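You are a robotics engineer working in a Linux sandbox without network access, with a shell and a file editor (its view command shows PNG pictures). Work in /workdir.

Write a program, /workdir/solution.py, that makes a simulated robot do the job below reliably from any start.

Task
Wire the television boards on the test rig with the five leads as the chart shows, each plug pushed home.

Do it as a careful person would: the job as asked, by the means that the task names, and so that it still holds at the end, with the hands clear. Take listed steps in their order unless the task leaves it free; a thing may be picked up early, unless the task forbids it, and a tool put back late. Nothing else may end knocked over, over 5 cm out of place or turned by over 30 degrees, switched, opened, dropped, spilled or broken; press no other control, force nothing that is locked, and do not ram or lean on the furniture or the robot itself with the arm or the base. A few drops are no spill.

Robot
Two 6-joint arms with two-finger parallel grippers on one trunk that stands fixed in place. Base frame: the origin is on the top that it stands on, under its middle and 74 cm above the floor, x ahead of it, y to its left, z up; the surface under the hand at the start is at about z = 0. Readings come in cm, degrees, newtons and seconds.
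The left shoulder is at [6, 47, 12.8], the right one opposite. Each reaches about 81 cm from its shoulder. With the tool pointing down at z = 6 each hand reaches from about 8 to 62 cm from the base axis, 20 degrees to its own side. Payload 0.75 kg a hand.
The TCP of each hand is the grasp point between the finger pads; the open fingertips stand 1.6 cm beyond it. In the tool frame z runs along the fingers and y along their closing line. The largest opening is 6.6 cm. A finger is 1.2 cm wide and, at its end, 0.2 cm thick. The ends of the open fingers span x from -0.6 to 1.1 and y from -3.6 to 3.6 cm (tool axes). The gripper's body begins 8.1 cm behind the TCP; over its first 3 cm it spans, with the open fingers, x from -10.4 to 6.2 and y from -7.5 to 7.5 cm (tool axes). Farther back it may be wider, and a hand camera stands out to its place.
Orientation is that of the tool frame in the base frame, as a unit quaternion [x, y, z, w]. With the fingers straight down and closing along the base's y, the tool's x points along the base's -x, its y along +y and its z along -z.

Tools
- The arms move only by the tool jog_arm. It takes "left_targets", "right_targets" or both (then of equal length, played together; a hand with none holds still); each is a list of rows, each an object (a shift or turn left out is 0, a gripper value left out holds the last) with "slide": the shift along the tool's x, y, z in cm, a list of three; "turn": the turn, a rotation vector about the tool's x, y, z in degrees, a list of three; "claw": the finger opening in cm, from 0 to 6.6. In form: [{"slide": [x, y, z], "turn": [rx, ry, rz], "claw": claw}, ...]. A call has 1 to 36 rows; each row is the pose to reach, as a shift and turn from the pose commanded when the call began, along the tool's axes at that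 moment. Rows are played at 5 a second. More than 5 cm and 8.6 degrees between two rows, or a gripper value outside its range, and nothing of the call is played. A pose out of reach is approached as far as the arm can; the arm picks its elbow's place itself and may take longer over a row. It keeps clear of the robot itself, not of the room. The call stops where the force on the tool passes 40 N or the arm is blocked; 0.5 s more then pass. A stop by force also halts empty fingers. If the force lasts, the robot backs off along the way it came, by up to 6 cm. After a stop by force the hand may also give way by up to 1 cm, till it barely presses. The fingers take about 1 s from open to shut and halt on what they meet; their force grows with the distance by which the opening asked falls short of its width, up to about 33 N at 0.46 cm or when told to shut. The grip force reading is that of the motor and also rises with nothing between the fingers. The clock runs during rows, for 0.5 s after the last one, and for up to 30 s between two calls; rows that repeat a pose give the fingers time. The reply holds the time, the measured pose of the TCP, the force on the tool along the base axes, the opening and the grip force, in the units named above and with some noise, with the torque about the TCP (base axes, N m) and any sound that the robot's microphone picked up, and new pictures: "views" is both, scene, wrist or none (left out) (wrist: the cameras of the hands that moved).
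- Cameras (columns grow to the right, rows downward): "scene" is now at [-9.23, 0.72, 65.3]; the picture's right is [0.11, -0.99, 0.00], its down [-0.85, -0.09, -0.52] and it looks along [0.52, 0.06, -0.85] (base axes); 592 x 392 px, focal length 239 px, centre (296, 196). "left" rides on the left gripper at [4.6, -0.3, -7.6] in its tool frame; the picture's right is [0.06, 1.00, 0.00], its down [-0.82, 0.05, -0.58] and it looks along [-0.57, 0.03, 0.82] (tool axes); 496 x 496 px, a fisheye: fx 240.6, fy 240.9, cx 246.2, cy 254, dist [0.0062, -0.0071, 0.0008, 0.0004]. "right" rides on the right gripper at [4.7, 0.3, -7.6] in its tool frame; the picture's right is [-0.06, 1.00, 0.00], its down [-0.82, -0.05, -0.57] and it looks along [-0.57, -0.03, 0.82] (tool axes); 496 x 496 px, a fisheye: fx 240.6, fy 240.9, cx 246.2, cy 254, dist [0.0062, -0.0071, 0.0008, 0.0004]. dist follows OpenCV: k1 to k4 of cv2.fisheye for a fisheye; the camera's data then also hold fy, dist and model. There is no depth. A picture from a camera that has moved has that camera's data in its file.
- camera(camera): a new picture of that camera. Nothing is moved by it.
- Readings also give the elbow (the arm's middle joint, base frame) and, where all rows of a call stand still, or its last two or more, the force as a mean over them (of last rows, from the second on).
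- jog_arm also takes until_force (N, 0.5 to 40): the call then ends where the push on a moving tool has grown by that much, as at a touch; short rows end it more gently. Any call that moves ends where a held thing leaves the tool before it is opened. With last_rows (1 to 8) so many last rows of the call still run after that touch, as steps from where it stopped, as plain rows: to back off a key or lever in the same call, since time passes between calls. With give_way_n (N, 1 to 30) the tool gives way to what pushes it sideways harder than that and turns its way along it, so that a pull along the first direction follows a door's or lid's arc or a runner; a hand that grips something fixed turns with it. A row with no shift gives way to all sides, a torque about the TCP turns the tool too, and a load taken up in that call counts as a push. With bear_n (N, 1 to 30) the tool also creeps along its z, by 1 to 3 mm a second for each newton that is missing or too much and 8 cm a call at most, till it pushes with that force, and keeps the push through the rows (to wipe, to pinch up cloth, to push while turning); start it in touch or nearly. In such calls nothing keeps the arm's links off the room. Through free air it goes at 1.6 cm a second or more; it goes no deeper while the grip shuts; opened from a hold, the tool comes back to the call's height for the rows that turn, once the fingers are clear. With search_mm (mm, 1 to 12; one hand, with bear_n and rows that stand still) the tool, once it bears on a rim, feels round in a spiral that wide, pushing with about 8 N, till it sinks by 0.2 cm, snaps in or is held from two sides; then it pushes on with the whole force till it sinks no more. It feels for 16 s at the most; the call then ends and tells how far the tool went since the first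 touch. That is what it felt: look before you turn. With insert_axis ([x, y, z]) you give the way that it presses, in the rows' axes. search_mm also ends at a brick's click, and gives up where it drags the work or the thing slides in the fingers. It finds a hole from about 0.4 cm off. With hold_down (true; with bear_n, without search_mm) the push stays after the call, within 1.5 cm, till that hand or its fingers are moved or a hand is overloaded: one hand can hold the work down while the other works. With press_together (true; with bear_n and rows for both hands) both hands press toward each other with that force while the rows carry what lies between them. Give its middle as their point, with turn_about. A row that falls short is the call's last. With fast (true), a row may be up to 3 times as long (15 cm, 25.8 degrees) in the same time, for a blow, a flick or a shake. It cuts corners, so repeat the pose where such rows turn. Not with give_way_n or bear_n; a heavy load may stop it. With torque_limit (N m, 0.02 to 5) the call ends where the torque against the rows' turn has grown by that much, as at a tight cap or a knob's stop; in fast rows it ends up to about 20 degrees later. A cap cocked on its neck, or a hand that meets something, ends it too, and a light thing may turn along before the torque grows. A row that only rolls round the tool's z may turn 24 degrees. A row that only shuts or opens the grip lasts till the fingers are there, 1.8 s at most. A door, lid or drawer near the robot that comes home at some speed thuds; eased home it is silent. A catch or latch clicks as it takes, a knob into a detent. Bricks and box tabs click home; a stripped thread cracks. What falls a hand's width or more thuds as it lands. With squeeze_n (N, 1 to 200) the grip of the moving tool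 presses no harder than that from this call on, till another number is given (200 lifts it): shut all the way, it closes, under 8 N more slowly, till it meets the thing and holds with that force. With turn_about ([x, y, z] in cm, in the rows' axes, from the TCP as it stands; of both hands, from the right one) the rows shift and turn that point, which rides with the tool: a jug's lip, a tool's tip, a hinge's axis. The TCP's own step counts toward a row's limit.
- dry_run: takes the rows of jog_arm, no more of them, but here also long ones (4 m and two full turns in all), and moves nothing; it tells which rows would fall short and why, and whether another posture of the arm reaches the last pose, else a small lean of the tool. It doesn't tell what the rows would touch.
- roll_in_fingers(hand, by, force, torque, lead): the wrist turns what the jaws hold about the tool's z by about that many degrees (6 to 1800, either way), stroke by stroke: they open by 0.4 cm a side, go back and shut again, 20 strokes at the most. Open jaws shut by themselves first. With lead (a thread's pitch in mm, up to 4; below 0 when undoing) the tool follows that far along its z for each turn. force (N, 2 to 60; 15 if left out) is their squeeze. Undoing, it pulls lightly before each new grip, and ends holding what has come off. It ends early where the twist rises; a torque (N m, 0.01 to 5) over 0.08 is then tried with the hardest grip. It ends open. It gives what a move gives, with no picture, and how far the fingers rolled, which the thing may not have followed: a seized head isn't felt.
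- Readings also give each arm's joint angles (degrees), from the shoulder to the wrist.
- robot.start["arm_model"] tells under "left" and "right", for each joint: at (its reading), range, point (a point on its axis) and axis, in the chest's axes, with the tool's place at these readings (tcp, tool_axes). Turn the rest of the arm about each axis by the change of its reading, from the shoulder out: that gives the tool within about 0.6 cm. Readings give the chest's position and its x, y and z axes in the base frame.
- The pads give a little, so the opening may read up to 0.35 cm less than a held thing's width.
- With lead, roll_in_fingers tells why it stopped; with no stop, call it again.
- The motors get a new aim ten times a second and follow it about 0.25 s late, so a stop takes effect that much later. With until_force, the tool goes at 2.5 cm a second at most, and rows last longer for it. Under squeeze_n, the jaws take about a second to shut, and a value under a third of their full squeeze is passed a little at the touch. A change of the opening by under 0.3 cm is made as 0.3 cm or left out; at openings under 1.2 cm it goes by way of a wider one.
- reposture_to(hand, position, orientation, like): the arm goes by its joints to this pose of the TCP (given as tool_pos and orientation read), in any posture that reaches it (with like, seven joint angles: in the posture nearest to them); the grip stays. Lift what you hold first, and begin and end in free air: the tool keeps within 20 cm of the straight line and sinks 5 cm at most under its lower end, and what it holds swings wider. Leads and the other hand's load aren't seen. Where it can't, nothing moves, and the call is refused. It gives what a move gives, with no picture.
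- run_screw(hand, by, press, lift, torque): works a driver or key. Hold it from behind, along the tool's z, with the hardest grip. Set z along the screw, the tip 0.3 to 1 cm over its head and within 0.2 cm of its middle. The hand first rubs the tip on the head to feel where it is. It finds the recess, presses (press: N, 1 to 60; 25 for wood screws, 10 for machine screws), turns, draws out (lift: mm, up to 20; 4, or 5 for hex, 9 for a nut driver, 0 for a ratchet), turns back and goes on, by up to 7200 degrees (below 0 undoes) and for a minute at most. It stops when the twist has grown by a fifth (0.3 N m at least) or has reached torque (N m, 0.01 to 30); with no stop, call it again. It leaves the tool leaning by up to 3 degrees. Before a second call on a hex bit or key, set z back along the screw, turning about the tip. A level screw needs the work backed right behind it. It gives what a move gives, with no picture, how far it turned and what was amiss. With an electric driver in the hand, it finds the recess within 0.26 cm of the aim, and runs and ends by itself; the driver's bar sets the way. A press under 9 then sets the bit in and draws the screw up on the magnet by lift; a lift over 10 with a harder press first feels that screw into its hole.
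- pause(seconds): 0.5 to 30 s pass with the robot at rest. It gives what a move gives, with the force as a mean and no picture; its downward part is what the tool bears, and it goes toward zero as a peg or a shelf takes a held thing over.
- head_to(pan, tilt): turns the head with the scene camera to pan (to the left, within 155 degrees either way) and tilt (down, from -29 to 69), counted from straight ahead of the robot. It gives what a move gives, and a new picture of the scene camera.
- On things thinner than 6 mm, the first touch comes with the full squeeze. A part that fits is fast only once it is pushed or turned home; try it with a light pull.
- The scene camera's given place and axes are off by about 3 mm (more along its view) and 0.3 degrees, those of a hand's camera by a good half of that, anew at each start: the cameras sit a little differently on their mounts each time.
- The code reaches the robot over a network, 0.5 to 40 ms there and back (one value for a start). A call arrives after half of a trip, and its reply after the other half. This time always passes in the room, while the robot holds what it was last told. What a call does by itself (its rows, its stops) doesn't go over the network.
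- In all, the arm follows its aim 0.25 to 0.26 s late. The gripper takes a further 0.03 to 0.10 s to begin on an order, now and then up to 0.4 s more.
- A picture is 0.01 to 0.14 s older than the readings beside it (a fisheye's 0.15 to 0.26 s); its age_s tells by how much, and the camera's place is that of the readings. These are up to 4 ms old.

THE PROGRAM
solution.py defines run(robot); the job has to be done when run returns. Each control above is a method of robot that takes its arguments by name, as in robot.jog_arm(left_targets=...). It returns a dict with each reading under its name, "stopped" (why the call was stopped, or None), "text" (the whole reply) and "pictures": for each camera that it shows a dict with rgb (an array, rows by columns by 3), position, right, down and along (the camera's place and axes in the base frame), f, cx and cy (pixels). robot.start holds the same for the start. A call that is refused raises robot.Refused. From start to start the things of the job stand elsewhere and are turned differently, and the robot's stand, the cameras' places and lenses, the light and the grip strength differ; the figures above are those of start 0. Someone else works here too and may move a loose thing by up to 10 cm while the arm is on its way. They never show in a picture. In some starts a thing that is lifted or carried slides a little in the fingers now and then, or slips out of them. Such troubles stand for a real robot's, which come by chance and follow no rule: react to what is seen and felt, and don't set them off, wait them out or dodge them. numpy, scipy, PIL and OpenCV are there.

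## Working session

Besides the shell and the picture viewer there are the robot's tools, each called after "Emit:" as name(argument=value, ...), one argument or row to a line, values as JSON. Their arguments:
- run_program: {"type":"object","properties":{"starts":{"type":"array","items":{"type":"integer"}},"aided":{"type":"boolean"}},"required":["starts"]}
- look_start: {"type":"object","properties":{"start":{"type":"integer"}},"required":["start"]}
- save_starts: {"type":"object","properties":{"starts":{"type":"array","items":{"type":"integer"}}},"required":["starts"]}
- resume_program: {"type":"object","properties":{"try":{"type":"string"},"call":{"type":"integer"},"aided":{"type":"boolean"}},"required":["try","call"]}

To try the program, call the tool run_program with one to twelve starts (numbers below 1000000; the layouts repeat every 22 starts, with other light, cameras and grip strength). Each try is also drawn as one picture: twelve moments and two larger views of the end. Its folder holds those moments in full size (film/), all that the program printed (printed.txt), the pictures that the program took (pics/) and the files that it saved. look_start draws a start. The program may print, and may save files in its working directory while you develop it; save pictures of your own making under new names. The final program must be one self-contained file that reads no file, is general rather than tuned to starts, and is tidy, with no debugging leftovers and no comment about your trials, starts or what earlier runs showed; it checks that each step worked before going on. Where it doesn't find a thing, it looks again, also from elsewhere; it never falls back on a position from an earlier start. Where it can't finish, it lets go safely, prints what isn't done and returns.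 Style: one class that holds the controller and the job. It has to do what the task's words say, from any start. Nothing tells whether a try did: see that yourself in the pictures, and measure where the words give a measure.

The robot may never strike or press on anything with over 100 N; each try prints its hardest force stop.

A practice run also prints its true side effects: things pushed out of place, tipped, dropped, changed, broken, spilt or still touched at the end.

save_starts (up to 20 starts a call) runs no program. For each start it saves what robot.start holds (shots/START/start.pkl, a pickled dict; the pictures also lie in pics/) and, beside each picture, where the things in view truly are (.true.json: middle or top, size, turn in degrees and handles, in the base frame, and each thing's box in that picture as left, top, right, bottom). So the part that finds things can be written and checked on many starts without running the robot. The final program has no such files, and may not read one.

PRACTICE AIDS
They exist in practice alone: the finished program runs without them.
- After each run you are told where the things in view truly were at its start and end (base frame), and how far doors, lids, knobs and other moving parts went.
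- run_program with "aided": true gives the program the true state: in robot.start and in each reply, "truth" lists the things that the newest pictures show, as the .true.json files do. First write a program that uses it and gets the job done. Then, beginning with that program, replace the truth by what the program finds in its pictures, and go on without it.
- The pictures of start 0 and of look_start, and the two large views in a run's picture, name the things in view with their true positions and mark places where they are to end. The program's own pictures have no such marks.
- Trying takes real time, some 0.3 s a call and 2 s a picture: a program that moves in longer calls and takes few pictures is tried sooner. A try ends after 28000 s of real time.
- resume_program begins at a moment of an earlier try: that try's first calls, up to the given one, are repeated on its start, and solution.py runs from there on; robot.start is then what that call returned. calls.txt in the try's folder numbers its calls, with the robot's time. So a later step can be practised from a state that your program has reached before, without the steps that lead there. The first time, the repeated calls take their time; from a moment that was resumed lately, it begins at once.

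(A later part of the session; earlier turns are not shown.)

```bash
cd /workdir && ls && wc -l src/* && cat src/10_head.py
```

```text
dev
final.py
pics
runs
shots
solution.py
src
start0
  629 src/10_head.py
  247 src/20_class.py
  400 src/30_job.py
 1276 total
"""Wire the television boards on the test rig as the chart shows.

The head camera reads the chart and finds the rig and the loose plugs.  The hand
cameras then do the fine work: a model of the rig's edges tells where the hand
truly is, and a model of the plug tells how the plug lies or is held.

Lengths are in cm, angles in radians unless named otherwise, poses are 4 x 4
matrices.  The job is done in the rig's frame: x = 0 is the plane of the
sockets' faces with x pointing into them, y = 0 the middle of the main board and
z = 0 the table.  A plug's frame sits in the middle of its body, x toward its tip.
"""
from collections import Counter
from functools import lru_cache
from types import SimpleNamespace

import cv2
import numpy as np
from numpy.lib.stride_tricks import sliding_window_view
from scipy.ndimage import gaussian_filter1d
from scipy.signal import find_peaks
from scipy.spatial.transform import Rotation

DEG = np.pi / 180
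HANDS = ("left", "right")

# The rig; sockets are counted from the left, as on the chart.
SOCKET_Y = (29.41, 21.05, 15.14, 7.82, 2.61, -2.61, -7.82, -14.15, -20.36, -26.17)
WIDE_SOCKETS = (2, 3, 6, 7)
MOUTH_Z = 3.83
FACE_X = 0.08  # where a held plug's tip is seen to be when it meets a socket's mouth
HOME_X = -1.0  # where a plug is once it is home
RIG_ENDS = (-31.0, 35.5)
NAME_PLATES = ((26.04, 32.82), (11.96, 24.24), (-10.09, 10.09),
               (-16.84, -11.40), (-22.66, -18.04), (-28.50, -23.84))

# The leads: the hue of each as a direction among the colours, and its plugs' widths.
HUES = {"red": (2, -1, -1), "yellow": (1.05, 0.8, -1.85), "green": (-1.3, 1.7, -0.4),
        "blue": (-1.35, -0.3, 1.65), "black": None}
BODY_WIDTH = {"red": 1.4, "yellow": 1.4, "green": 1.4, "blue": 1.7, "black": 1.7}
BODY_HALF_LENGTH = 1.0
BODY_HALF_HEIGHT = 0.5
TIP_END = 1.7
YAWS = np.arange(-180, 180, 7.5) * DEG  # the headings under which a plug is sought
LOOP_LENGTH = 15.0  # how far a lead's loop reaches behind its plugs

# The ways a loose plug may lie, the first one flat, the others held up by cords: rise, roll and nose-down pitch.
LIES = ((0, 0, 0), (0.4, 0, 18), (0.3, 18, 0), (0.3, -18, 0), (0.4, 0, -15), (1.0, 0, 35), (2.2, 0, 20))

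# A finger's outline as its hand camera sees it: tool axes, y counted from the pad.
FINGER_HEEL, FINGER_TOE = (0.848, 0.034, 1.764), (-0.138, -0.009, 1.644)
FINGER_FRONT, FINGER_BACK = (-2.864, 0.755, -5.882), (1.636, 2.07, -2.46)
FINGER_OUTLINE = (FINGER_BACK, FINGER_HEEL, FINGER_TOE, FINGER_FRONT, (-2.2, 0.75, -7.6),
                  (1.6, 3.3, -7.6), (2.4, 3.2, -5.4), (2.2, 4.2, -3.4))

# The joints from shoulder to wrist: stiffness (N cm per radian), half the play that friction leaves, and the
# sag under the arm's weight; the last two with the tool 45 cm from the shoulder, and their growth per 15 cm more.
JOINT_STIFFNESS = np.array([1.28, 5.5, 4.3, 1.15, 2.4, 0.15]) * 100 / DEG
JOINT_PLAY = np.array([[0.19, 0.68, 0.38, 0.08, 0.11, 0.13], [0, 0.24, 0.06, 0, 0, 0]]) * DEG
JOINT_SAG = np.array([[0, -0.74, -0.70, -0.17, 0, 0], [0, -0.41, 0.04, 0, 0, 0]]) * DEG

# How far an arm's readings may be off: joint zeros, the rig's place and turn,
# and a rest at the tool that holds only near the pose where it was seen.
ERROR_SPREAD = np.r_[np.array([0.7, 0.7, 0.7, 3.5, 3.5, 3.5]) * DEG, 0.8, 0.8, 0.3, 1.2 * DEG,
                     0.14, 0.14, 0.14, 0.45 * DEG, 0.45 * DEG, 0.45 * DEG]

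OPEN = 6.6
TRAVEL_Z = 13.0
SURVEY_Z = 18.0
CARRY_Z = 6.2  # a plug carried this high clears the leads that are plugged in
CORD_ROOM = 5.0  # what the fingers need beside a lead that is plugged in
BASE_ROOM = 23.0  # nearer than this to its own base, a hand may not get down to the table
TILT = 15 * DEG  # forward lean of the fingers, which lets the hand camera see the sockets' faces


# ---------------------------------------------------------------- poses

def pose(shift=(0, 0, 0), turn=(0, 0, 0)):
    """The pose with this origin and this rotation vector."""
    matrix = np.eye(4)
    matrix[:3, :3] = cv2.Rodrigues(np.array(turn, float))[0]
    matrix[:3, 3] = shift
    return matrix


def framed(origin, axes):
    """The pose with this origin and these three axes."""
    return pose(origin, Rotation.from_matrix(np.transpose(axes)).as_rotvec())


def twist(matrix):
    """A pose's origin and rotation vector as one vector of six."""
    return np.r_[matrix[:3, 3], Rotation.from_matrix(matrix[:3, :3]).as_rotvec()]


def inverse(matrix):
    result = np.eye(4)
    result[:3, :3] = matrix[:3, :3].T
    result[:3, 3] = -matrix[:3, :3].T @ matrix[:3, 3]
    return result


def apply(matrix, points):
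    return np.asarray(points, float) @ matrix[:3, :3].T + matrix[:3, 3]


def heading(matrix):
    """The turn of a pose about the vertical, taken from its y axis."""
    return np.arctan2(-matrix[0, 1], matrix[1, 1])


def hand_pose(point, yaw=0.0, tilt=TILT):
    """The tool at a point, fingers down and leaning forward, its camera behind them."""
    return pose(point, (0, 0, yaw)) @ pose(turn=(0, np.pi - tilt, 0))


def grip_pose(tilt):
    """The tool in a plug's frame: the fingertips beside its body, their heels level with its underside."""
    heel, toe = apply(hand_pose((0, 0, 0), tilt=tilt), (FINGER_HEEL, FINGER_TOE))
    return hand_pose((-0.08 - (heel[0] + toe[0]) / 2, 0, 0.03 - BODY_HALF_HEIGHT - min(heel[2], toe[2])), tilt=tilt)


def home_pose(socket):
    return pose((HOME_X, SOCKET_Y[socket], MOUTH_Z))


def squared(plug):
    """A plug's pose without the slight roll and pitch that are no more than a fit's noise."""
    return pose(plug[:3, 3], (0, 0, heading(plug))) if plug[2, 2] > np.cos(7 * DEG) else plug


def apart(first, second):
    """The distance between two poses over the table."""
    return np.hypot(*(first[:2, 3] - second[:2, 3]))


def in_loop(point, plugs):
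    """Whether a point lies inside the loop that a loose lead makes behind these two plugs."""
    corners = [apply(plug, (x, 0, 0))[:2] for plug in plugs for x in (0, -LOOP_LENGTH)]
    hull = cv2.convexHull(np.array(corners, np.float32)) if len(plugs) == 2 else None
    return hull is not None and cv2.pointPolygonTest(hull, tuple(map(float, point[:2])), True) > -0.7


def centred(plug):
    """A plug's pose in the tool's frame once the closing fingers have squared it up."""
    along = unit(plug[:3, 0] * (1, 0, 1))
    return framed(plug[:3, 3] * (1, 0, 1), [along, (0, 1, 0), np.cross(along, (0, 1, 0))])


def between(start, end, share):
    step = twist(inverse(start) @ end) * share
    return start @ pose(step[:3], step[3:])


def steps_between(start, end, length, angle):
    """The poses after each of the equal steps, no longer than given, that lead from start to end."""
    whole = twist(inverse(start) @ end)
    count = int(np.ceil(max(np.linalg.norm(whole[:3]) / length, np.linalg.norm(whole[3:]) / angle, 1)))
    return [between(start, end, (k + 1) / count) for k in range(count)]


def as_row(step):
    """A step of the tool as a row for jog_arm."""
    step = twist(step)
    return {"slide": step[:3].tolist(), "turn": (step[3:] / DEG).tolist()}


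def unit(vectors):
    vectors = np.asarray(vectors, float)
    return vectors / np.maximum(np.linalg.norm(vectors, axis=-1, keepdims=True), 1e-12)


# ---------------------------------------------------------------- pictures

def camera_pose(picture):
    """The camera's pose in the base frame, as given with the picture."""
    return framed(picture["position"], [picture["right"], picture["down"], picture["along"]])


def project(picture, points):
    """The pixels of points given in the camera's frame."""
    focal = np.array([picture["f"], picture.get("fy", picture["f"])])
    centre = np.array([picture["cx"], picture["cy"]])
    if picture.get("model") != "fisheye":
        return points[..., :2] / np.maximum(points[..., 2:], 1e-3) * focal + centre
    radius = np.maximum(np.hypot(points[..., 0], points[..., 1]), 1e-9)
    angle = np.arctan2(radius, points[..., 2])
    bent = angle * np.polyval([*picture["dist"][::-1], 1.0], angle ** 2)
    return points[..., :2] * (bent / radius)[..., None] * focal + centre


def sample(image, pixels, interpolation=cv2.INTER_LINEAR):
    """An image's values on a grid of pixel positions; zero outside it."""
    pixels = pixels.astype(np.float32)
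    return cv2.remap(image, pixels[..., 0], pixels[..., 1], interpolation)


def ramp(values, low, high):
    return np.clip((values - low) / (high - low), 0, 1)


def closed(image, size):
    """An image with its dark gaps filled that are narrower than so many pixels."""
    return cv2.morphologyEx(image, cv2.MORPH_CLOSE, cv2.getStructuringElement(cv2.MORPH_ELLIPSE, (round(size) | 1,) * 2))


def make_view(picture, camera, clear):
    """A picture with its camera's pose and the mask of its usable pixels, white balanced."""
    rgb = picture["rgb"].astype(np.float32)
    usable = rgb[clear]
    level = usable.mean(1)
    pale = (level > np.percentile(level, 40)) & (np.ptp(usable, axis=1) < 0.3 * level) & (usable.max(1) < 252)
    white = np.median(usable[pale] if pale.sum() > 200 else usable, axis=0)
    rgb *= 160 / np.maximum(white, 1)
    return SimpleNamespace(picture=picture, camera=camera, clear=clear, rgb=rgb, grey=rgb.mean(2))


def plane_view(view, frame, xs, ys):
    """A view's colours and usable mask on the grid xs by ys of a frame's plane z = 0."""
    grid = np.stack(np.broadcast_arrays(xs[:, None], ys[None, :], 0.0), -1)
    pixels = project(view.picture, apply(inverse(view.camera) @ frame, grid))
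    return sample(view.rgb, pixels), sample(view.clear.astype(np.float32), pixels) > 0.99


def tint(rgb, colour):
    """How much of a lead's hue each pixel holds (for black: how dark it is), in grey levels."""
    if HUES[colour] is None:
        return -rgb.mean(-1)
    return rgb @ unit(HUES[colour]).astype(np.float32)


def saturation(rgb, colour):
    """A pixel's tint relative to its brightness, less what it holds of other hues."""
    level = rgb.mean(-1)
    chroma = np.linalg.norm(rgb - level[..., None], axis=-1)
    along = tint(rgb, colour)
    across = np.sqrt(np.maximum(chroma ** 2 - along ** 2, 0))
    return (along - 1.2 * across) / (level + 25)


# ---------------------------------------------------------------- edge models

def edge_rows(start, end, faces, inward, spacing, channel=0, weight=1.0):
    """Sample points of one edge: place, direction, both faces' normals, brighter side, channel, weight."""
    start, end = np.array(start, float), np.array(end, float)
    count = max(1, round(np.linalg.norm(end - start) / spacing))
    return [np.r_[start + (end - start) * (k + 1) / (count + 1), unit(end - start), *faces, inward, channel, weight]
            for k in range(count)]


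def box_rows(box, spacing, open_back=False, **kind):
    """The edges of a box that is brighter than what lies around it."""
    box, axes, rows = np.array(box, float), np.eye(3), []
    for axis, first, second in ((0, 1, 2), (1, 0, 2), (2, 0, 1)):
        for i, j in ((0, 0), (0, 1), (1, 0), (1, 1)):
            if open_back is not False and first == 0 and i == open_back:
                continue
            ends = box.copy()
            ends[:, first], ends[:, second] = box[i, first], box[j, second]
            faces = (axes[first] * (2 * i - 1), axes[second] * (2 * j - 1))
            rows += edge_rows(*ends, faces, -faces[0] - faces[1], spacing, **kind)
    return rows


def edge_model(rows, boxes=()):
    rows = np.array(rows)
    return SimpleNamespace(points=rows[:, :3], along=rows[:, 3:6], faces=rows[:, 6:12].reshape(-1, 2, 3),
                           inward=rows[:, 12:15], channel=rows[:, 15].astype(int), weight=rows[:, 16],
                           boxes=np.array(boxes, float).reshape(-1, 2, 3))


def rig_model(plugged=()):
    """The sockets, their label blocks and the name plates; plugs in the given sockets hide a part."""
    rows, boxes = [], []
    flat = ((-1, 0, 0), (1, 0, 0))
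    for socket, y in enumerate(SOCKET_Y):
        block, label = ((0, y - 1.05, 3.0), (1.49, y + 1.05, 4.68)), ((1.49, y - 2.27, 3.0), (3.06, y + 2.27, 4.64))
        rows += box_rows(block, 0.4, open_back=1) + box_rows(label, 0.5, weight=0.8)
        boxes += [block, label]
        half = 0.634 if socket in WIDE_SOCKETS else 0.478
        for side in (-1, 1):
            z = MOUTH_Z + side * 0.322
            rows += edge_rows((0, y - half, z), (0, y + half, z), flat, (0, 0, side), 0.25, weight=1.5)
            rows += edge_rows((0, y + side * half, 3.51), (0, y + side * half, 4.15), flat, (0, side, 0), 0.3, weight=1.5)
        if socket in plugged:
            boxes += [((-2.2, y - 0.95, 3.25), (-0.03, y + 0.95, 4.45)), ((-6, y - 0.5, 3.0), (-2.2, y + 0.5, 4.2))]
    for low, high in NAME_PLATES:
        rows += edge_rows((0.395, low, 0.94), (0.395, high, 0.94), flat, (0, 0, -1), 0.6, weight=0.8)
        for y, side in ((low, 1), (high, -1)):
            rows += edge_rows((0.395, y, 0.05), (0.395, y, 0.9), flat, (0, side, 0), 0.4, weight=0.8)
    return edge_model(rows, boxes)


def plug_model(colour, seated=False):
    """A plug's body, told by its tint (channel 1), and its pale tip unless a socket hides that."""
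    half = BODY_WIDTH[colour] / 2
    body = ((-0.985, -half + 0.015, -0.475), (0.985, half - 0.015, 0.475))
    tip = ((0.985, -half + 0.3, -0.215), (TIP_END, half - 0.3, 0.215))
    sleeve = ((-2.5, -0.4, -0.36), (-0.985, 0.4, 0.36))
    rows = box_rows(body, 0.22, channel=1) + ([] if seated else box_rows(tip, 0.22, open_back=0))
    return edge_model(rows, (body, tip, sleeve))


def finger_points(points, opening, side):
    return (np.array(points, float) + (0, opening / 2, 0)) * (1, side, 1)


def finger_model(opening):
    """The dark fingers' outlines in the tool's frame."""
    rows, flat = [], ((1, 0, 0), (-1, 0, 0))
    for side in (-1, 1):
        back, heel, toe, front = finger_points(FINGER_OUTLINE[:4], opening, side)
        rows += edge_rows(toe, front, flat, (0, -side, 0), 0.5) + edge_rows(heel, toe, flat, (0, -side, 0), 0.4)
        rows += edge_rows(heel, 0.85 * back + 0.15 * heel, flat, (0, side, 0), 0.35)
    return edge_model(rows)


def lens_mask(picture):
    """The pixels that a camera's lens covers."""
    rows, columns = np.indices(picture["rgb"].shape[:2])
    if picture.get("model") != "fisheye":
        return rows >= 0
    return np.hypot(columns - picture["cx"], rows - picture["cy"]) < 255


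def hand_mask(picture, mount, opening, margin=2):
    """The pixels of a hand camera that the hand itself leaves free."""
    covered = np.zeros(picture["rgb"].shape[:2], np.uint8)
    for side in (-1, 1):
        corners = finger_points(FINGER_OUTLINE, opening, side)
        outline = np.linspace(corners, np.roll(corners, -1, 0), 12, axis=1).reshape(-1, 3)
        cv2.fillPoly(covered, [project(picture, apply(inverse(mount), outline)).round().astype(np.int32)], 1)
< truncated lines 345-382 >
...dex = index[clear[cell[index, 1], cell[index, 0]]]
    index = index[~behind_boxes(model.points[index], eye, model.boxes)]
    points, pixels = model.points[index], pixels[index]
    along = project(view.picture, apply(to_camera, points + 0.01 * model.along[index])) - pixels
    inward = project(view.picture, apply(to_camera, points + 0.01 * model.inward[index])) - pixels
    normals = unit(along[:, ::-1] * (1, -1))
    normals *= np.where((normals * inward).sum(1) < 0, -1, 1)[:, None]
    return index, pixels, normals, facing[index].min(1) < 0.12


def edge_offsets(channels, which, pixels, normals, signed, reach):
    """For each point, how far along its normal the nearest clear edge lies, and that edge's slope."""
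    steps = np.arange(-reach - 3, reach + 3.01, 0.5)
    sideways = np.linspace(-1.8, 1.8, 4)[None, None, :, None] * (normals[:, ::-1] * (1, -1))[:, None, None]
    grid = (pixels[:, None, None] + steps[None, :, None, None] * normals[:, None, None] + sideways)
    profiles = np.array([sample(image, grid.reshape(len(pixels), -1, 2), cv2.INTER_CUBIC) for image in channels])
    rows = np.arange(len(pixels))
    profiles = profiles[np.where(signed, which, 0), rows].reshape(len(pixels), len(steps), -1).mean(2)
    slope = 2 * gaussian_filter1d(profiles, 1.6, axis=1, order=1)
    slope = np.where(signed[:, None], slope, np.abs(slope))
    middle = slope[:, 1:-1]
    peaks = (middle >= slope[:, :-2]) & (middle > slope[:, 2:]) & (np.abs(steps[1:-1]) <= reach) & (middle > 0)
    merit = np.where(peaks, np.sqrt(np.abs(middle)) * np.exp(-(steps[1:-1] / reach) ** 2), 0)
    best = merit.argmax(1) + 1
    before, peak, after = slope[rows, best - 1], slope[rows, best], slope[rows, best + 1]
    offsets = steps[best] + 0.25 * (before - after) / np.minimum(before - 2 * peak + after, -1e-6)
    found = merit.max(1) > 0
    return np.where(found, offsets, 0), np.where(found, peak, 0)


def best_shift(channels, clear, model, edges, span, rolls):
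    """The pixels to which a shift and one of the rolls best lay the edge points on the picture's edges."""
    index, pixels, normals, signed = edges
    slopes = []
    for image in channels:
        smooth = cv2.GaussianBlur(image, (0, 0), 1.2)
        slopes.append([np.pad(cv2.Sobel(smooth, cv2.CV_32F, *order) * clear / 8, span + 40) for order in ((1, 0), (0, 1))])
    middle, size = pixels.mean(0), 2 * span + 1
    near = 1 - 0.15 * (np.hypot(*(np.indices((size, size)) - span)) / span) ** 2
    best_score, best_pixels = -np.inf, pixels
    for roll in rolls:
        rolled = middle + (pixels - middle) @ pose(turn=(0, 0, roll))[:2, :2].T
        score = np.zeros((size, size), np.float32)
        for k, (u, v), normal, known in zip(index, rolled.round().astype(int) + 40, normals, signed):
            across, down = (part[v:v + size, u:u + size] for part in slopes[model.channel[k] if known else 0])
            slope = np.tanh((across * normal[0] + down * normal[1]) / 9)
            score += model.weight[k] * (slope if known else 0.5 * np.abs(slope))
        score *= near
        if score.max() > best_score:
            v, u = np.unravel_index(score.argmax(), score.shape)
            best_score, best_pixels = score.max(), rolled + (u - span, v - span)
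    return best_pixels


def fit_model(view, model, place, prior, channels=None, clear=None, span=0, rolls=(0,), reaches=(4, 3, 2, 2)):
    """The twist that lays a model on a view's edges.

    place(twist) gives the pose that takes the model into the camera's frame, and prior is the
    twist's covariance.  With span, the model is first sought that many pixels around.  The
    result holds the twist, its covariance, and the number and share of edge points that agree.
    """
    channels = channels or [view.grey]
    clear = view.clear if clear is None else clear
    stiffness, state = np.linalg.inv(prior), np.zeros(6)
    result = SimpleNamespace(twist=state, covariance=prior, count=0, share=0.0)

    def settle(state, points, pixels, normals, weights, scale):
        def misses(state):
            return ((project(view.picture, apply(place(state), points)) - pixels) * normals).sum(1)
        for _ in range(3):
            miss = misses(state)
            slopes = np.array([(misses(state + step) - miss) / 1e-5 for step in np.eye(6) * 1e-5])
            trust = weights / (1 + (miss / scale) ** 2) / 0.7 ** 2
            information = (slopes * trust) @ slopes.T + stiffness
            state = state - np.linalg.solve(information, slopes @ (trust * miss) + stiffness @ state)
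        return state, np.linalg.inv(information), misses(state)

    for reach in ((None,) if span else ()) + tuple(reaches):
        index, pixels, normals, signed = edges = visible_edges(view, model, place(state), clear)
        if len(index) < 8:
            return result
        points = model.points[index]
        if reach is None:
            moved = best_shift(channels, clear, model, edges, span, rolls)
            both = np.repeat(np.eye(2), len(index), 0)
            state = settle(state, np.r_[points, points], np.r_[moved, moved], both, np.full(len(both), 2 / len(index)), 1e3)[0]
            continue
        offsets, slopes = edge_offsets(channels, model.channel[index], pixels, normals, signed, reach)
        weights = model.weight[index] * ramp(slopes, 1.5, 10) * np.where(signed, 1, 0.6)
        state, covariance, miss = settle(state, points, pixels + offsets[:, None] * normals, normals, weights, reach / 3.5)
    agree = (np.abs(miss) < 1.0) & (slopes > 3) & signed
    return SimpleNamespace(twist=state, covariance=covariance, count=int(agree.sum()), share=agree.sum() / max(signed.sum(), 1))


def fit_plug(view, colour, guess, spread, seated=False, **search):
    """A plug's pose near a guess, with the fit; spread is the guess's doubt along the plug's axes and, in degrees, about them."""
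    to_camera = inverse(view.camera) @ guess
    prior = np.diag(np.square(np.multiply(spread, (1, 1, 1, DEG, DEG, DEG))))
    fit = fit_model(view, plug_model(colour, seated), lambda x: to_camera @ pose(x[:3], x[3:]), prior,
                    [view.grey, tint(view.rgb, colour)], **search)
    fit.pose = guess @ pose(fit.twist[:3], fit.twist[3:])
    return fit


# ---------------------------------------------------------------- finding things

def find_rig(view):
    """The rig's pose in the frame of the view's camera pose, from its blue main board and its edges."""
    xs, ys = np.arange(15, 70, 0.25), np.arange(-45, 45, 0.25)
    rgb, _ = plane_view(view, pose((0, 0, 3.0)), xs, ys)
    blue = ((rgb[..., 2] - rgb[..., 0]) / (rgb.mean(2) + 25) > 0.25).astype(np.uint8)
    blue = cv2.morphologyEx(cv2.morphologyEx(blue, cv2.MORPH_CLOSE, np.ones((5, 5))), cv2.MORPH_OPEN, np.ones((7, 7)))
    count, labels, stats, _ = cv2.connectedComponentsWithStats(blue)
    if count < 2:
        return None
    rows, columns = np.nonzero(labels == 1 + stats[1:, cv2.CC_STAT_AREA].argmax())
    if not 17 < np.ptp(ys[columns]) < 25:
        return None
    guess = pose((np.percentile(xs[rows], 98) - 11.3, (ys[columns].min() + ys[columns].max()) / 2, 0))
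    to_camera = inverse(view.camera) @ guess
    prior = np.diag(np.square((2, 2, 0.01, 1e-4, 1e-4, 8 * DEG)))
    fit = fit_model(view, rig_model(), lambda x: to_camera @ pose(x[:3], x[3:]), prior,
                    span=7, rolls=np.arange(-8, 8.1, 1.0) * DEG, reaches=(1.5, 1.5))
    return guess @ pose(fit.twist[:3], fit.twist[3:]) if fit.share > 0.3 else None


def read_chart(view):
    """Each lead's two sockets, from the chart's rows in which all ten line ends run side by side."""
    chart = pose((15, 0, 0), (0, -55 * DEG, 0))
    rgb, _ = plane_view(view, chart, np.arange(5, 24, 0.25), np.arange(48, -48, -0.15))
    rgb = cv2.blur(rgb, (1, 4))
    paper = cv2.morphologyEx(rgb, cv2.MORPH_CLOSE, np.ones((1, 17)))
    coloured, votes = [colour for colour in HUES if HUES[colour]], Counter()
    for row in cv2.blur((paper - rgb) / np.maximum(paper, 100), (5, 1)):
        inks = row[find_peaks(row.max(1), height=0.15, distance=14)[0]]
        for first in range(len(inks) - len(SOCKET_Y) + 1):
            ink = inks[first:first + len(SOCKET_Y)]
            tints = np.array([tint(-ink, colour) for colour in coloured]) / ink.max(1)
            palest = np.argsort(tints.max(0))[:2]
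            ports = tuple("black" if socket in palest else coloured[best] for socket, best in enumerate(tints.argmax(0)))
            votes[ports] += all(ports.count(colour) == 2 for colour in HUES)
    ports, count = max(votes.items(), key=lambda vote: vote[1], default=((), 0))
    if count < 3 or count < 0.7 * sum(votes.values()):
        return None
    return {colour: [socket for socket, port in enumerate(ports) if port == colour] for colour in HUES}


@lru_cache
def plug_kernels(colour, step):
    """For each of YAWS, the masks of a plug from above: its body, the shape around that, and its tip."""
    reach = np.arange(-round(3.2 / step), round(3.2 / step) + 1) * step
    x, y = (part.reshape(-1, 1) for part in np.meshgrid(reach, reach, indexing="ij"))
    along, across = x * np.cos(YAWS) + y * np.sin(YAWS), np.abs(y * np.cos(YAWS) - x * np.sin(YAWS))
    half = BODY_WIDTH[colour] / 2

    def strip(back, front, inner, outer):
        mask = ramp(np.min([along - back, front - along, across - inner, outer - across], axis=0), -step / 2, step / 2)
        return mask / mask.sum(0)

    cord = strip(-2.9, -1.3, -1, 0.2) - strip(-2.9, -1.5, 0.65, 1.1)
    shape = 0.35 * cord - 0.6 * strip(-0.9, 0.9, half + 0.35, half + 0.8) - 0.3 * strip(1.35, 2.4, -1, half)
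    return strip(-0.85, 0.85, -1, half - 0.12), shape, strip(1.2, 1.65, -1, half - 0.35)


def lead_map(view, colour, frame, xs, ys):
    """On a grid in a frame's plane: how surely each cell shows a lead's colour, and how much lighter than the table it is."""
    step = xs[1] - xs[0]
    rgb, seen = plane_view(view, frame, xs, ys)
    x, y, _ = np.moveaxis(apply(frame, np.stack(np.broadcast_arrays(xs[:, None], ys[None, :], 0.0), -1)), -1, 0)
    seen &= (x < 0.3) | (y < RIG_ENDS[0]) | (y > RIG_ENDS[1])
    grey = np.where(seen, rgb.mean(2), 0).astype(np.float32)
    table = closed(cv2.morphologyEx(grey, cv2.MORPH_OPEN, np.ones((round(1.1 / step) | 1,) * 2)), 3.2 / step)
    light = grey / np.maximum(table, 20)
    if HUES[colour] is None:
        match = ramp(1 - light, 0.12, 0.38) * (1 - ramp(np.ptp(rgb, axis=2) / (grey + 25), 0.16, 0.3))
    else:
        match = ramp(saturation(rgb, colour), 0.03, 0.15)
    return (match * seen).astype(np.float32), light


def find_plugs(view, colour, xs, ys):
    """The plugs of a colour that lie on the table within the grid xs by ys, as (score, pose), best first."""
    step = round(xs[1] - xs[0], 3)
    match, light = lead_map(view, colour, pose((0, 0, 0.7)), xs, ys)
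    pale = ramp(light, 0.8, 1.3) * (1 - match)
    match = np.maximum(match, 0.9 * closed(match, (BODY_WIDTH[colour] + 0.2) / step))  # glare leaves only a body's outline
    i, j = np.nonzero(cv2.blur(match, (round(1.1 / step) | 1,) * 2) > 0.6)
    body, shape, tip = plug_kernels(colour, step)
    size = round(np.sqrt(len(body)))
    match, pale = (sliding_window_view(np.pad(image, size // 2), (size, size))[i, j].reshape(-1, size ** 2) for image in (match, pale))
    filled = match @ body
    scores, found = np.where(filled > 0.6, filled + match @ shape + 0.25 * pale @ tip, 0), []
    while scores.max(initial=0) > 0.75 and len(found) < 5:
        cell, yaw = np.unravel_index(scores.argmax(), scores.shape)
        found.append((scores[cell, yaw], pose((xs[i[cell]], ys[j[cell]], BODY_HALF_HEIGHT), (0, 0, YAWS[yaw]))))
        scores[np.hypot(i - i[cell], j - j[cell]) * step < 1.8] = 0
    return found


def at_height(view, point, z):
    """The point at height z that a view shows in the same place as the given one."""
    eye = view.camera[:3, 3]
    return eye + (point - eye) * (eye[2] - z) / (eye[2] - point[2])


def fit_loose_plug(view, colour, flat):
    """The best fit among the ways to lie that look like this flat pose from the camera."""
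    best = None
    for rise, roll, pitch in LIES:
        guess = pose(at_height(view, flat[:3, 3], flat[2, 3] + rise), (0, 0, heading(flat))) @ pose(turn=(roll * DEG, pitch * DEG, 0))
        spread = (0.3, 0.3, 0.12, 5, 3, 8) if best is None else (0.4, 0.4, 0.45, 9, 9, 8)
        fit = fit_plug(view, colour, guess, spread, span=6, rolls=np.arange(-8, 9, 4) * DEG, reaches=(3, 2, 2))
        fit.merit = fit.share if best is None else fit.share - 0.08
        if best is None or fit.merit > best.merit:
            best = fit
        if best.merit > 0.85:
            break
    return best


def spot_plugs(view, colour, centre, radius):
    """The fits of the loose plugs of a colour that a hand camera shows around a place, best first."""
    xs = np.arange(centre[0] - radius, min(centre[0] + radius, 7), 0.13)
    ys = np.arange(centre[1] - radius, centre[1] + radius, 0.13)
    fits = []
    for score, flat in find_plugs(view, colour, xs, ys):
        fit = fit_loose_plug(view, colour, flat)
        fit.score, fit.merit = score, score + fit.merit
        fit.flat = pose(at_height(view, fit.pose[:3, 3], BODY_HALF_HEIGHT), (0, 0, heading(fit.pose)))
        if fit.count >= 16 and fit.merit > 1.75:
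            fits.append(fit)
    return sorted(fits, key=lambda fit: -fit.merit)


def lies_over(view, colour, plug, other):
    """Whether the cord behind a plug of this colour is seen to pass over the cord of the other colour."""
    xs, ys, maps, runs = np.arange(-LOOP_LENGTH, -1.2, 0.06), np.arange(-5, 5, 0.06), [], []
    for cord in (colour, other):
        match = cv2.GaussianBlur(lead_map(view, cord, squared(plug) @ pose((0, 0, -0.1)), xs, ys)[0], (0, 0), 1)
        around = np.zeros_like(match)
        for angle in np.arange(0, 180, 10) * DEG:
            shifts = np.outer((-22, -12, 12, 22), (np.cos(angle), np.sin(angle))).round().astype(int)
            around = np.maximum(around, np.min([np.roll(match, shift, (0, 1)) for shift in shifts], axis=0))
        maps.append(match)
        runs.append(cv2.GaussianBlur(around, (0, 0), 1.5))
    crossing = runs[0] * runs[1]
    weight = np.maximum(crossing - 0.7 * crossing.max(), 0)
    return crossing.max() > 0.15 and (weight * (maps[0] - maps[1])).sum() > 0


def way_past_cords(view, plug, colours, opening):
    """How far beside a plug the fingers have to come down so that no hanging cord gets between them."""
    xs, ys = np.arange(-3, 3, 0.1), np.arange(-8, 8, 0.1)
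    above = pose((*plug[:2, 3], 3.1), (0, 0, heading(plug)))
    cords = np.zeros(len(ys), bool)
    for colour in colours:
        cords |= (lead_map(view, colour, above, xs, ys)[0][np.abs(xs + 0.7) < 1] > 0.95).mean(0) > 0.1
    for aside in sorted(np.arange(-3.6, 3.61, 0.3), key=abs):
        if not cords[np.abs(ys - aside) < opening / 2 + 0.6].any():
            return aside
    return 0.0
```

```bash
cd /workdir && cat src/20_class.py
```

```text
# ---------------------------------------------------------------- the controller and the job

class Wiring:
    """Controls both arms and does the job."""

    def __init__(self, robot):
        self.robot = robot
        self.readings = robot.start
        self.to_rig = np.eye(4)
        self.chart = {}  # each lead's two sockets, in the order of wiring
        self.loose = {}  # the fits of each lead's loose plugs in the latest survey
        self.last_seen = {}  # the ys at which to begin looking for a lead's loose plugs
        self.plugged = {}  # the colour of the plug that is home in a socket
        self.unseated = {}  # the pose of a plug that hangs in a socket without being home
        self.tries = Counter()
        self.heard = ""
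        self.arms = {hand: self.new_arm(hand) for hand in HANDS}

    # ------------------------------------------------------------ an arm's model

    def new_arm(self, hand):
        start, model = self.robot.start, self.robot.start["arm_model"][hand]
        chest = framed(start["chest position"], start["chest axes"])
        real = np.flatnonzero(np.any(model["axis"], axis=1))
        arm = SimpleNamespace(
            hand=hand, real=real, zero=np.array(model["at"])[real] * DEG,
            axes=unit(np.array(model["axis"])[real]) @ chest[:3, :3].T,
            points=apply(chest, np.array(model["point"])[real]), flange=chest @ framed(model["tcp"], model["tool_axes"]),
            error=np.zeros(len(ERROR_SPREAD)), doubt=np.diag(ERROR_SPREAD ** 2), sag=np.zeros(6),
            joints=None, anchored=False, halted=False, parked=False, held=None)
        shoulder, elbow, wrist = arm.points[[1, 2, 4]]
        arm.length = np.linalg.norm(elbow - shoulder) + np.linalg.norm(wrist - elbow)
        arm.wrist = apply(inverse(arm.flange), wrist)
        arm.command = self.read(arm)
        arm.mount = inverse(arm.command) @ camera_pose(start["pictures"][hand])
        return arm

    def kinematics(self, arm, joints):
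        """The tool's pose in the base frame, and how each joint shifts and turns it."""
        frame, axes, points = np.eye(4), [], []
        for axis, point, angle in zip(arm.axes, arm.points, joints - arm.zero):
            axes.append(frame[:3, :3] @ axis)
            points.append(apply(frame, point))
            step = pose(turn=axis * angle)
            step[:3, 3] = point - step[:3, :3] @ point
            frame = frame @ step
        tool = frame @ arm.flange
        return tool, np.r_[np.cross(axes, tool[:3, 3] - points).T, np.transpose(axes)]

    def solve(self, arm, tool, joints):
        """The joint angles near the given ones that put the tool at a pose of the base frame."""
        for _ in range(12):
            here, jacobian = self.kinematics(arm, joints)
            miss = np.r_[tool[:3, 3] - here[:3, 3], twist(tool @ inverse(here))[3:]]
            step = np.linalg.lstsq(jacobian, miss, rcond=1e-5)[0]
            joints = joints + step / max(1, np.abs(step).max() / 0.3)
            if np.abs(step).max() < 1e-3:
                break
        return joints

    def error_frames(self, error):
        """The estimated errors that come before and after an arm's joints."""
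        return pose(error[6:9], (0, 0, error[9])) @ self.to_rig, pose(error[10:13], error[13:16])

    def tool(self, arm, error=None):
        """Where the tool truly is in the rig's frame, as far as is known."""
        error = arm.error if error is None else error
        before, after = self.error_frames(error)
        return before @ self.kinematics(arm, arm.joints + error[:6])[0] @ after

    def joints_for(self, arm, tool, joints):
        """The joint readings at which the tool truly has a pose of the rig's frame."""
        before, after = self.error_frames(arm.error)
        return self.solve(arm, inverse(before) @ tool @ inverse(after), joints + arm.error[:6]) - arm.error[:6]

    def slack(self, arm, tool):
        """How much farther the arm could stretch with the tool at a pose of the rig's frame."""
        shoulder = apply(self.error_frames(arm.error)[0], arm.points[1])
        return arm.length - np.linalg.norm(apply(tool, arm.wrist) - shoulder)

    def command_for(self, arm, joints, way=0, push=(0, 0, 0)):
        """The pose to command for these joint angles.

        Each joint's aim leads by its sag, by the play that friction leaves it when it
        turns this way, and by what it takes to exert the force push (rig axes).
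        """
        tool, jacobian = self.kinematics(arm, joints)
        stretch = (np.hypot(*(tool[:2, 3] - arm.points[0, :2])) - 45) / 15
        load = jacobian[:3].T @ self.to_rig[:3, :3].T @ push / JOINT_STIFFNESS
        return self.kinematics(arm, joints + arm.sag + (1, stretch) @ (JOINT_SAG + JOINT_PLAY * way) + load)[0]

    def read(self, arm):
        """Take over an arm's latest readings; the error seen at the tool fades as it moves on."""
        name = arm.hand + "_"
        tool = pose(self.readings[name + "tool_pos"], Rotation.from_quat(self.readings[name + "orientation"]).as_rotvec())
        if arm.joints is not None:
            moved = twist(inverse(self.kinematics(arm, arm.joints)[0]) @ tool)
            keep = np.ones(len(ERROR_SPREAD))
            keep[10:] = np.exp(-0.005 - np.linalg.norm(moved[:3]) / 25 - np.linalg.norm(moved[3:]) / (60 * DEG))
            arm.error = arm.error * keep
            arm.doubt = arm.doubt * np.outer(keep, keep) + np.diag((1 - keep ** 2) * ERROR_SPREAD ** 2)
        arm.joints = self.solve(arm, tool, np.array(self.readings[name + "joint angles"])[arm.real] * DEG)
        arm.opening = self.readings[name + "width"]
        return tool

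    # ------------------------------------------------------------ moving

    def play(self, arm, commands, claw=None, **options):
        """Send commanded poses of the base frame as rows; False if the robot stopped early or fell short."""
        path = [arm.command]
        for command in commands:
            path += steps_between(path[-1], command, 4.8, 8.2 * DEG)
        for first in range(1, len(path), 36):
            rows = [as_row(inverse(arm.command) @ command) for command in path[first:first + 36]]
            if claw is not None:
                rows = [dict(row, claw=claw) for row in rows]
            self.readings = self.robot.jog_arm(**{arm.hand + "_targets": rows}, **options)
            self.read(arm)
            self.heard += str(self.readings.get("heard") or "")
            arm.command = path[first + len(rows) - 1]
            arm.halted = bool(self.readings["stopped"]) or "out of reach" in self.readings["text"]
            if arm.halted:
                arm.command, arm.anchored = self.command_for(arm, arm.joints), False
                return False
        return True

    def move(self, arm, *goals, pace=3.0, hold=2, push=(0, 0, 0), claw=None, **options):
        """Take the tool through poses of the rig's frame, exerting the force push."""
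        path = [self.tool(arm)]
        for goal in goals:
            path += steps_between(path[-1], goal, pace, 5 * DEG)
        if np.linalg.norm(path[-1][:3, 3] - path[-2][:3, 3]) > 1:
            path.insert(-1, between(path[-2], path[-1], 0.7))
        joints, commands = arm.joints, []
        for tool in path[1:]:
            previous, joints = joints, self.joints_for(arm, tool, joints)
            way = np.clip((joints - previous) / (0.04 * DEG), -1, 1)
            commands.append(self.command_for(arm, joints, way, push))
        arm.way, arm.goal = way, joints
        return self.play(arm, commands + commands[-1:] * hold, claw, **options)

    def go(self, arm, *goals, within=0.15, tries=3, **options):
        """Move through free air and close in on the last pose; False if it isn't reached.

        What the driven joints fall short by is learnt as their sag.
        """
        for attempt in range(tries):
            if not self.move(arm, *(goals[-1:] if attempt else goals), **options):
                return False
            short = np.clip(arm.goal - arm.joints, -0.5 * DEG, 0.5 * DEG) * (np.abs(arm.way) == 1)
            arm.sag = np.clip(arm.sag + short * (0.15 + 0.5 * ramp(np.abs(short), 0.3 * DEG, 0.5 * DEG)), -DEG, DEG)
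            miss = np.linalg.norm(self.tool(arm)[:3, 3] - goals[-1][:3, 3])
            if miss < within:
                break
        reached = miss < max(0.6, 2 * within)
        arm.anchored &= reached
        return reached

    def grip(self, arm, opening):
        return self.play(arm, [arm.command] * 4, claw=opening)

    def can_reach(self, arm, *tools):
        """Whether the robot says that the tool gets to these poses of the rig's frame."""
        before, _ = self.error_frames(arm.error)
        rows, joints = [], arm.joints
        for tool in tools:
            joints = self.joints_for(arm, tool, joints)
            command = self.kinematics(arm, joints)[0]
            if np.linalg.norm(command[:3, 3] - apply(inverse(before), tool[:3, 3])) > 6:
                return False
            rows.append(as_row(inverse(arm.command) @ command))
        return not self.robot.dry_run(**{arm.hand + "_targets": rows}).get(arm.hand + " hand would fall short")

    def anchor(self, arm):
        """In free air, command the present pose outright, so that later rows count from a known one."""
        tool = self.kinematics(arm, arm.joints)[0]
        try:
            self.readings = self.robot.reposture_to(
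                hand=arm.hand, position=tool[:3, 3].tolist(), orientation=Rotation.from_matrix(tool[:3, :3]).as_quat().tolist(),
                like=list(self.readings[arm.hand + "_joint angles"]))
        except self.robot.Refused:
            return
        self.read(arm)
        arm.command, arm.anchored = tool, True

    def rise(self, arm):
        """Back the tool out along its fingers, then take it up to the travel height."""
        tool = self.tool(arm)
        if tool[2, 3] < TRAVEL_Z - 2:
            out = tool @ pose((0, 0, -np.clip(7 - tool[2, 3], 1, 5)))
            self.move(arm, out, pace=1.5, hold=0)
            self.go(arm, hand_pose((*out[:2, 3], TRAVEL_Z), heading(out)), within=1)
        if not arm.anchored:
            self.anchor(arm)

    def park(self, arm):
        if not arm.parked:
            self.rise(arm)
            side = 1 if arm.hand == "left" else -1
            arm.parked = self.go(arm, self.to_rig @ hand_pose((29, 42 * side, 20), tilt=0), within=1.5, pace=4, claw=OPEN)

    def make_room(self, arm):
        """Park the other arm and lift this one clear."""
        for other in self.arms.values():
            if other is not arm:
                self.park(other)
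        arm.parked = False
        self.rise(arm)

    # ------------------------------------------------------------ looking

    def look(self, arm):
        """A hand camera's view, placed in the rig's frame."""
        picture = self.robot.camera(camera=arm.hand)["pictures"][arm.hand]
        return make_view(picture, self.tool(arm) @ arm.mount, hand_mask(picture, arm.mount, arm.opening))

    def calibrate_mount(self, arm):
        """Find how a hand camera truly sits from where it sees the fingers."""
        view = self.look(arm)
        prior = np.diag(np.square([0.2] * 3 + [0.15 * DEG] * 3))
        fit = fit_model(view, finger_model(arm.opening), lambda x: inverse(arm.mount @ pose(x[:3], x[3:])), prior,
                        clear=lens_mask(view.picture), span=12, reaches=(3, 2, 2))
        if fit.share > 0.5:
            arm.mount = arm.mount @ pose(fit.twist[:3], fit.twist[3:])
        return fit.share > 0.5

    def sight_rig(self, arm, view):
        """Correct what is known of an arm's errors, and the view's place, by the rig in the view."""
        nudges = np.eye(len(ERROR_SPREAD)) * 1e-5
        to_camera = inverse(view.camera)
        effect = np.array([twist(to_camera @ self.tool(arm, arm.error + nudge) @ arm.mount) / 1e-5 for nudge in nudges]).T
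        prior = effect @ arm.doubt @ effect.T
        stray = 240 * np.sqrt(np.diag(prior)[:2].max() / 15 ** 2 + np.diag(prior)[3:5].max())
        roll = np.sqrt(prior[5, 5])
        rolls = np.arange(-round(2.5 * roll / (1.5 * DEG)), round(2.5 * roll / (1.5 * DEG)) + 1) * 1.5 * DEG
        clear = view.clear if arm.held is None else view.clear & ~plug_mask(view.picture, inverse(arm.mount) @ arm.held)
        fit = fit_model(view, rig_model(self.plugged), lambda x: inverse(pose(x[:3], x[3:])) @ to_camera, prior, clear=clear,
                        span=int(np.clip(2.5 * stray, 6, 60)), rolls=rolls, reaches=(6, 4, 3, 2, 2) if stray > 8 else (3, 2, 2))
        fit.good = fit.count >= 14 and fit.share > 0.5
        if fit.good:
            gain = arm.doubt @ effect.T @ np.linalg.inv(prior)
            arm.error = arm.error + gain @ fit.twist
            arm.doubt = arm.doubt - gain @ (prior - fit.covariance) @ gain.T
            view.camera = self.tool(arm) @ arm.mount
        return fit
```

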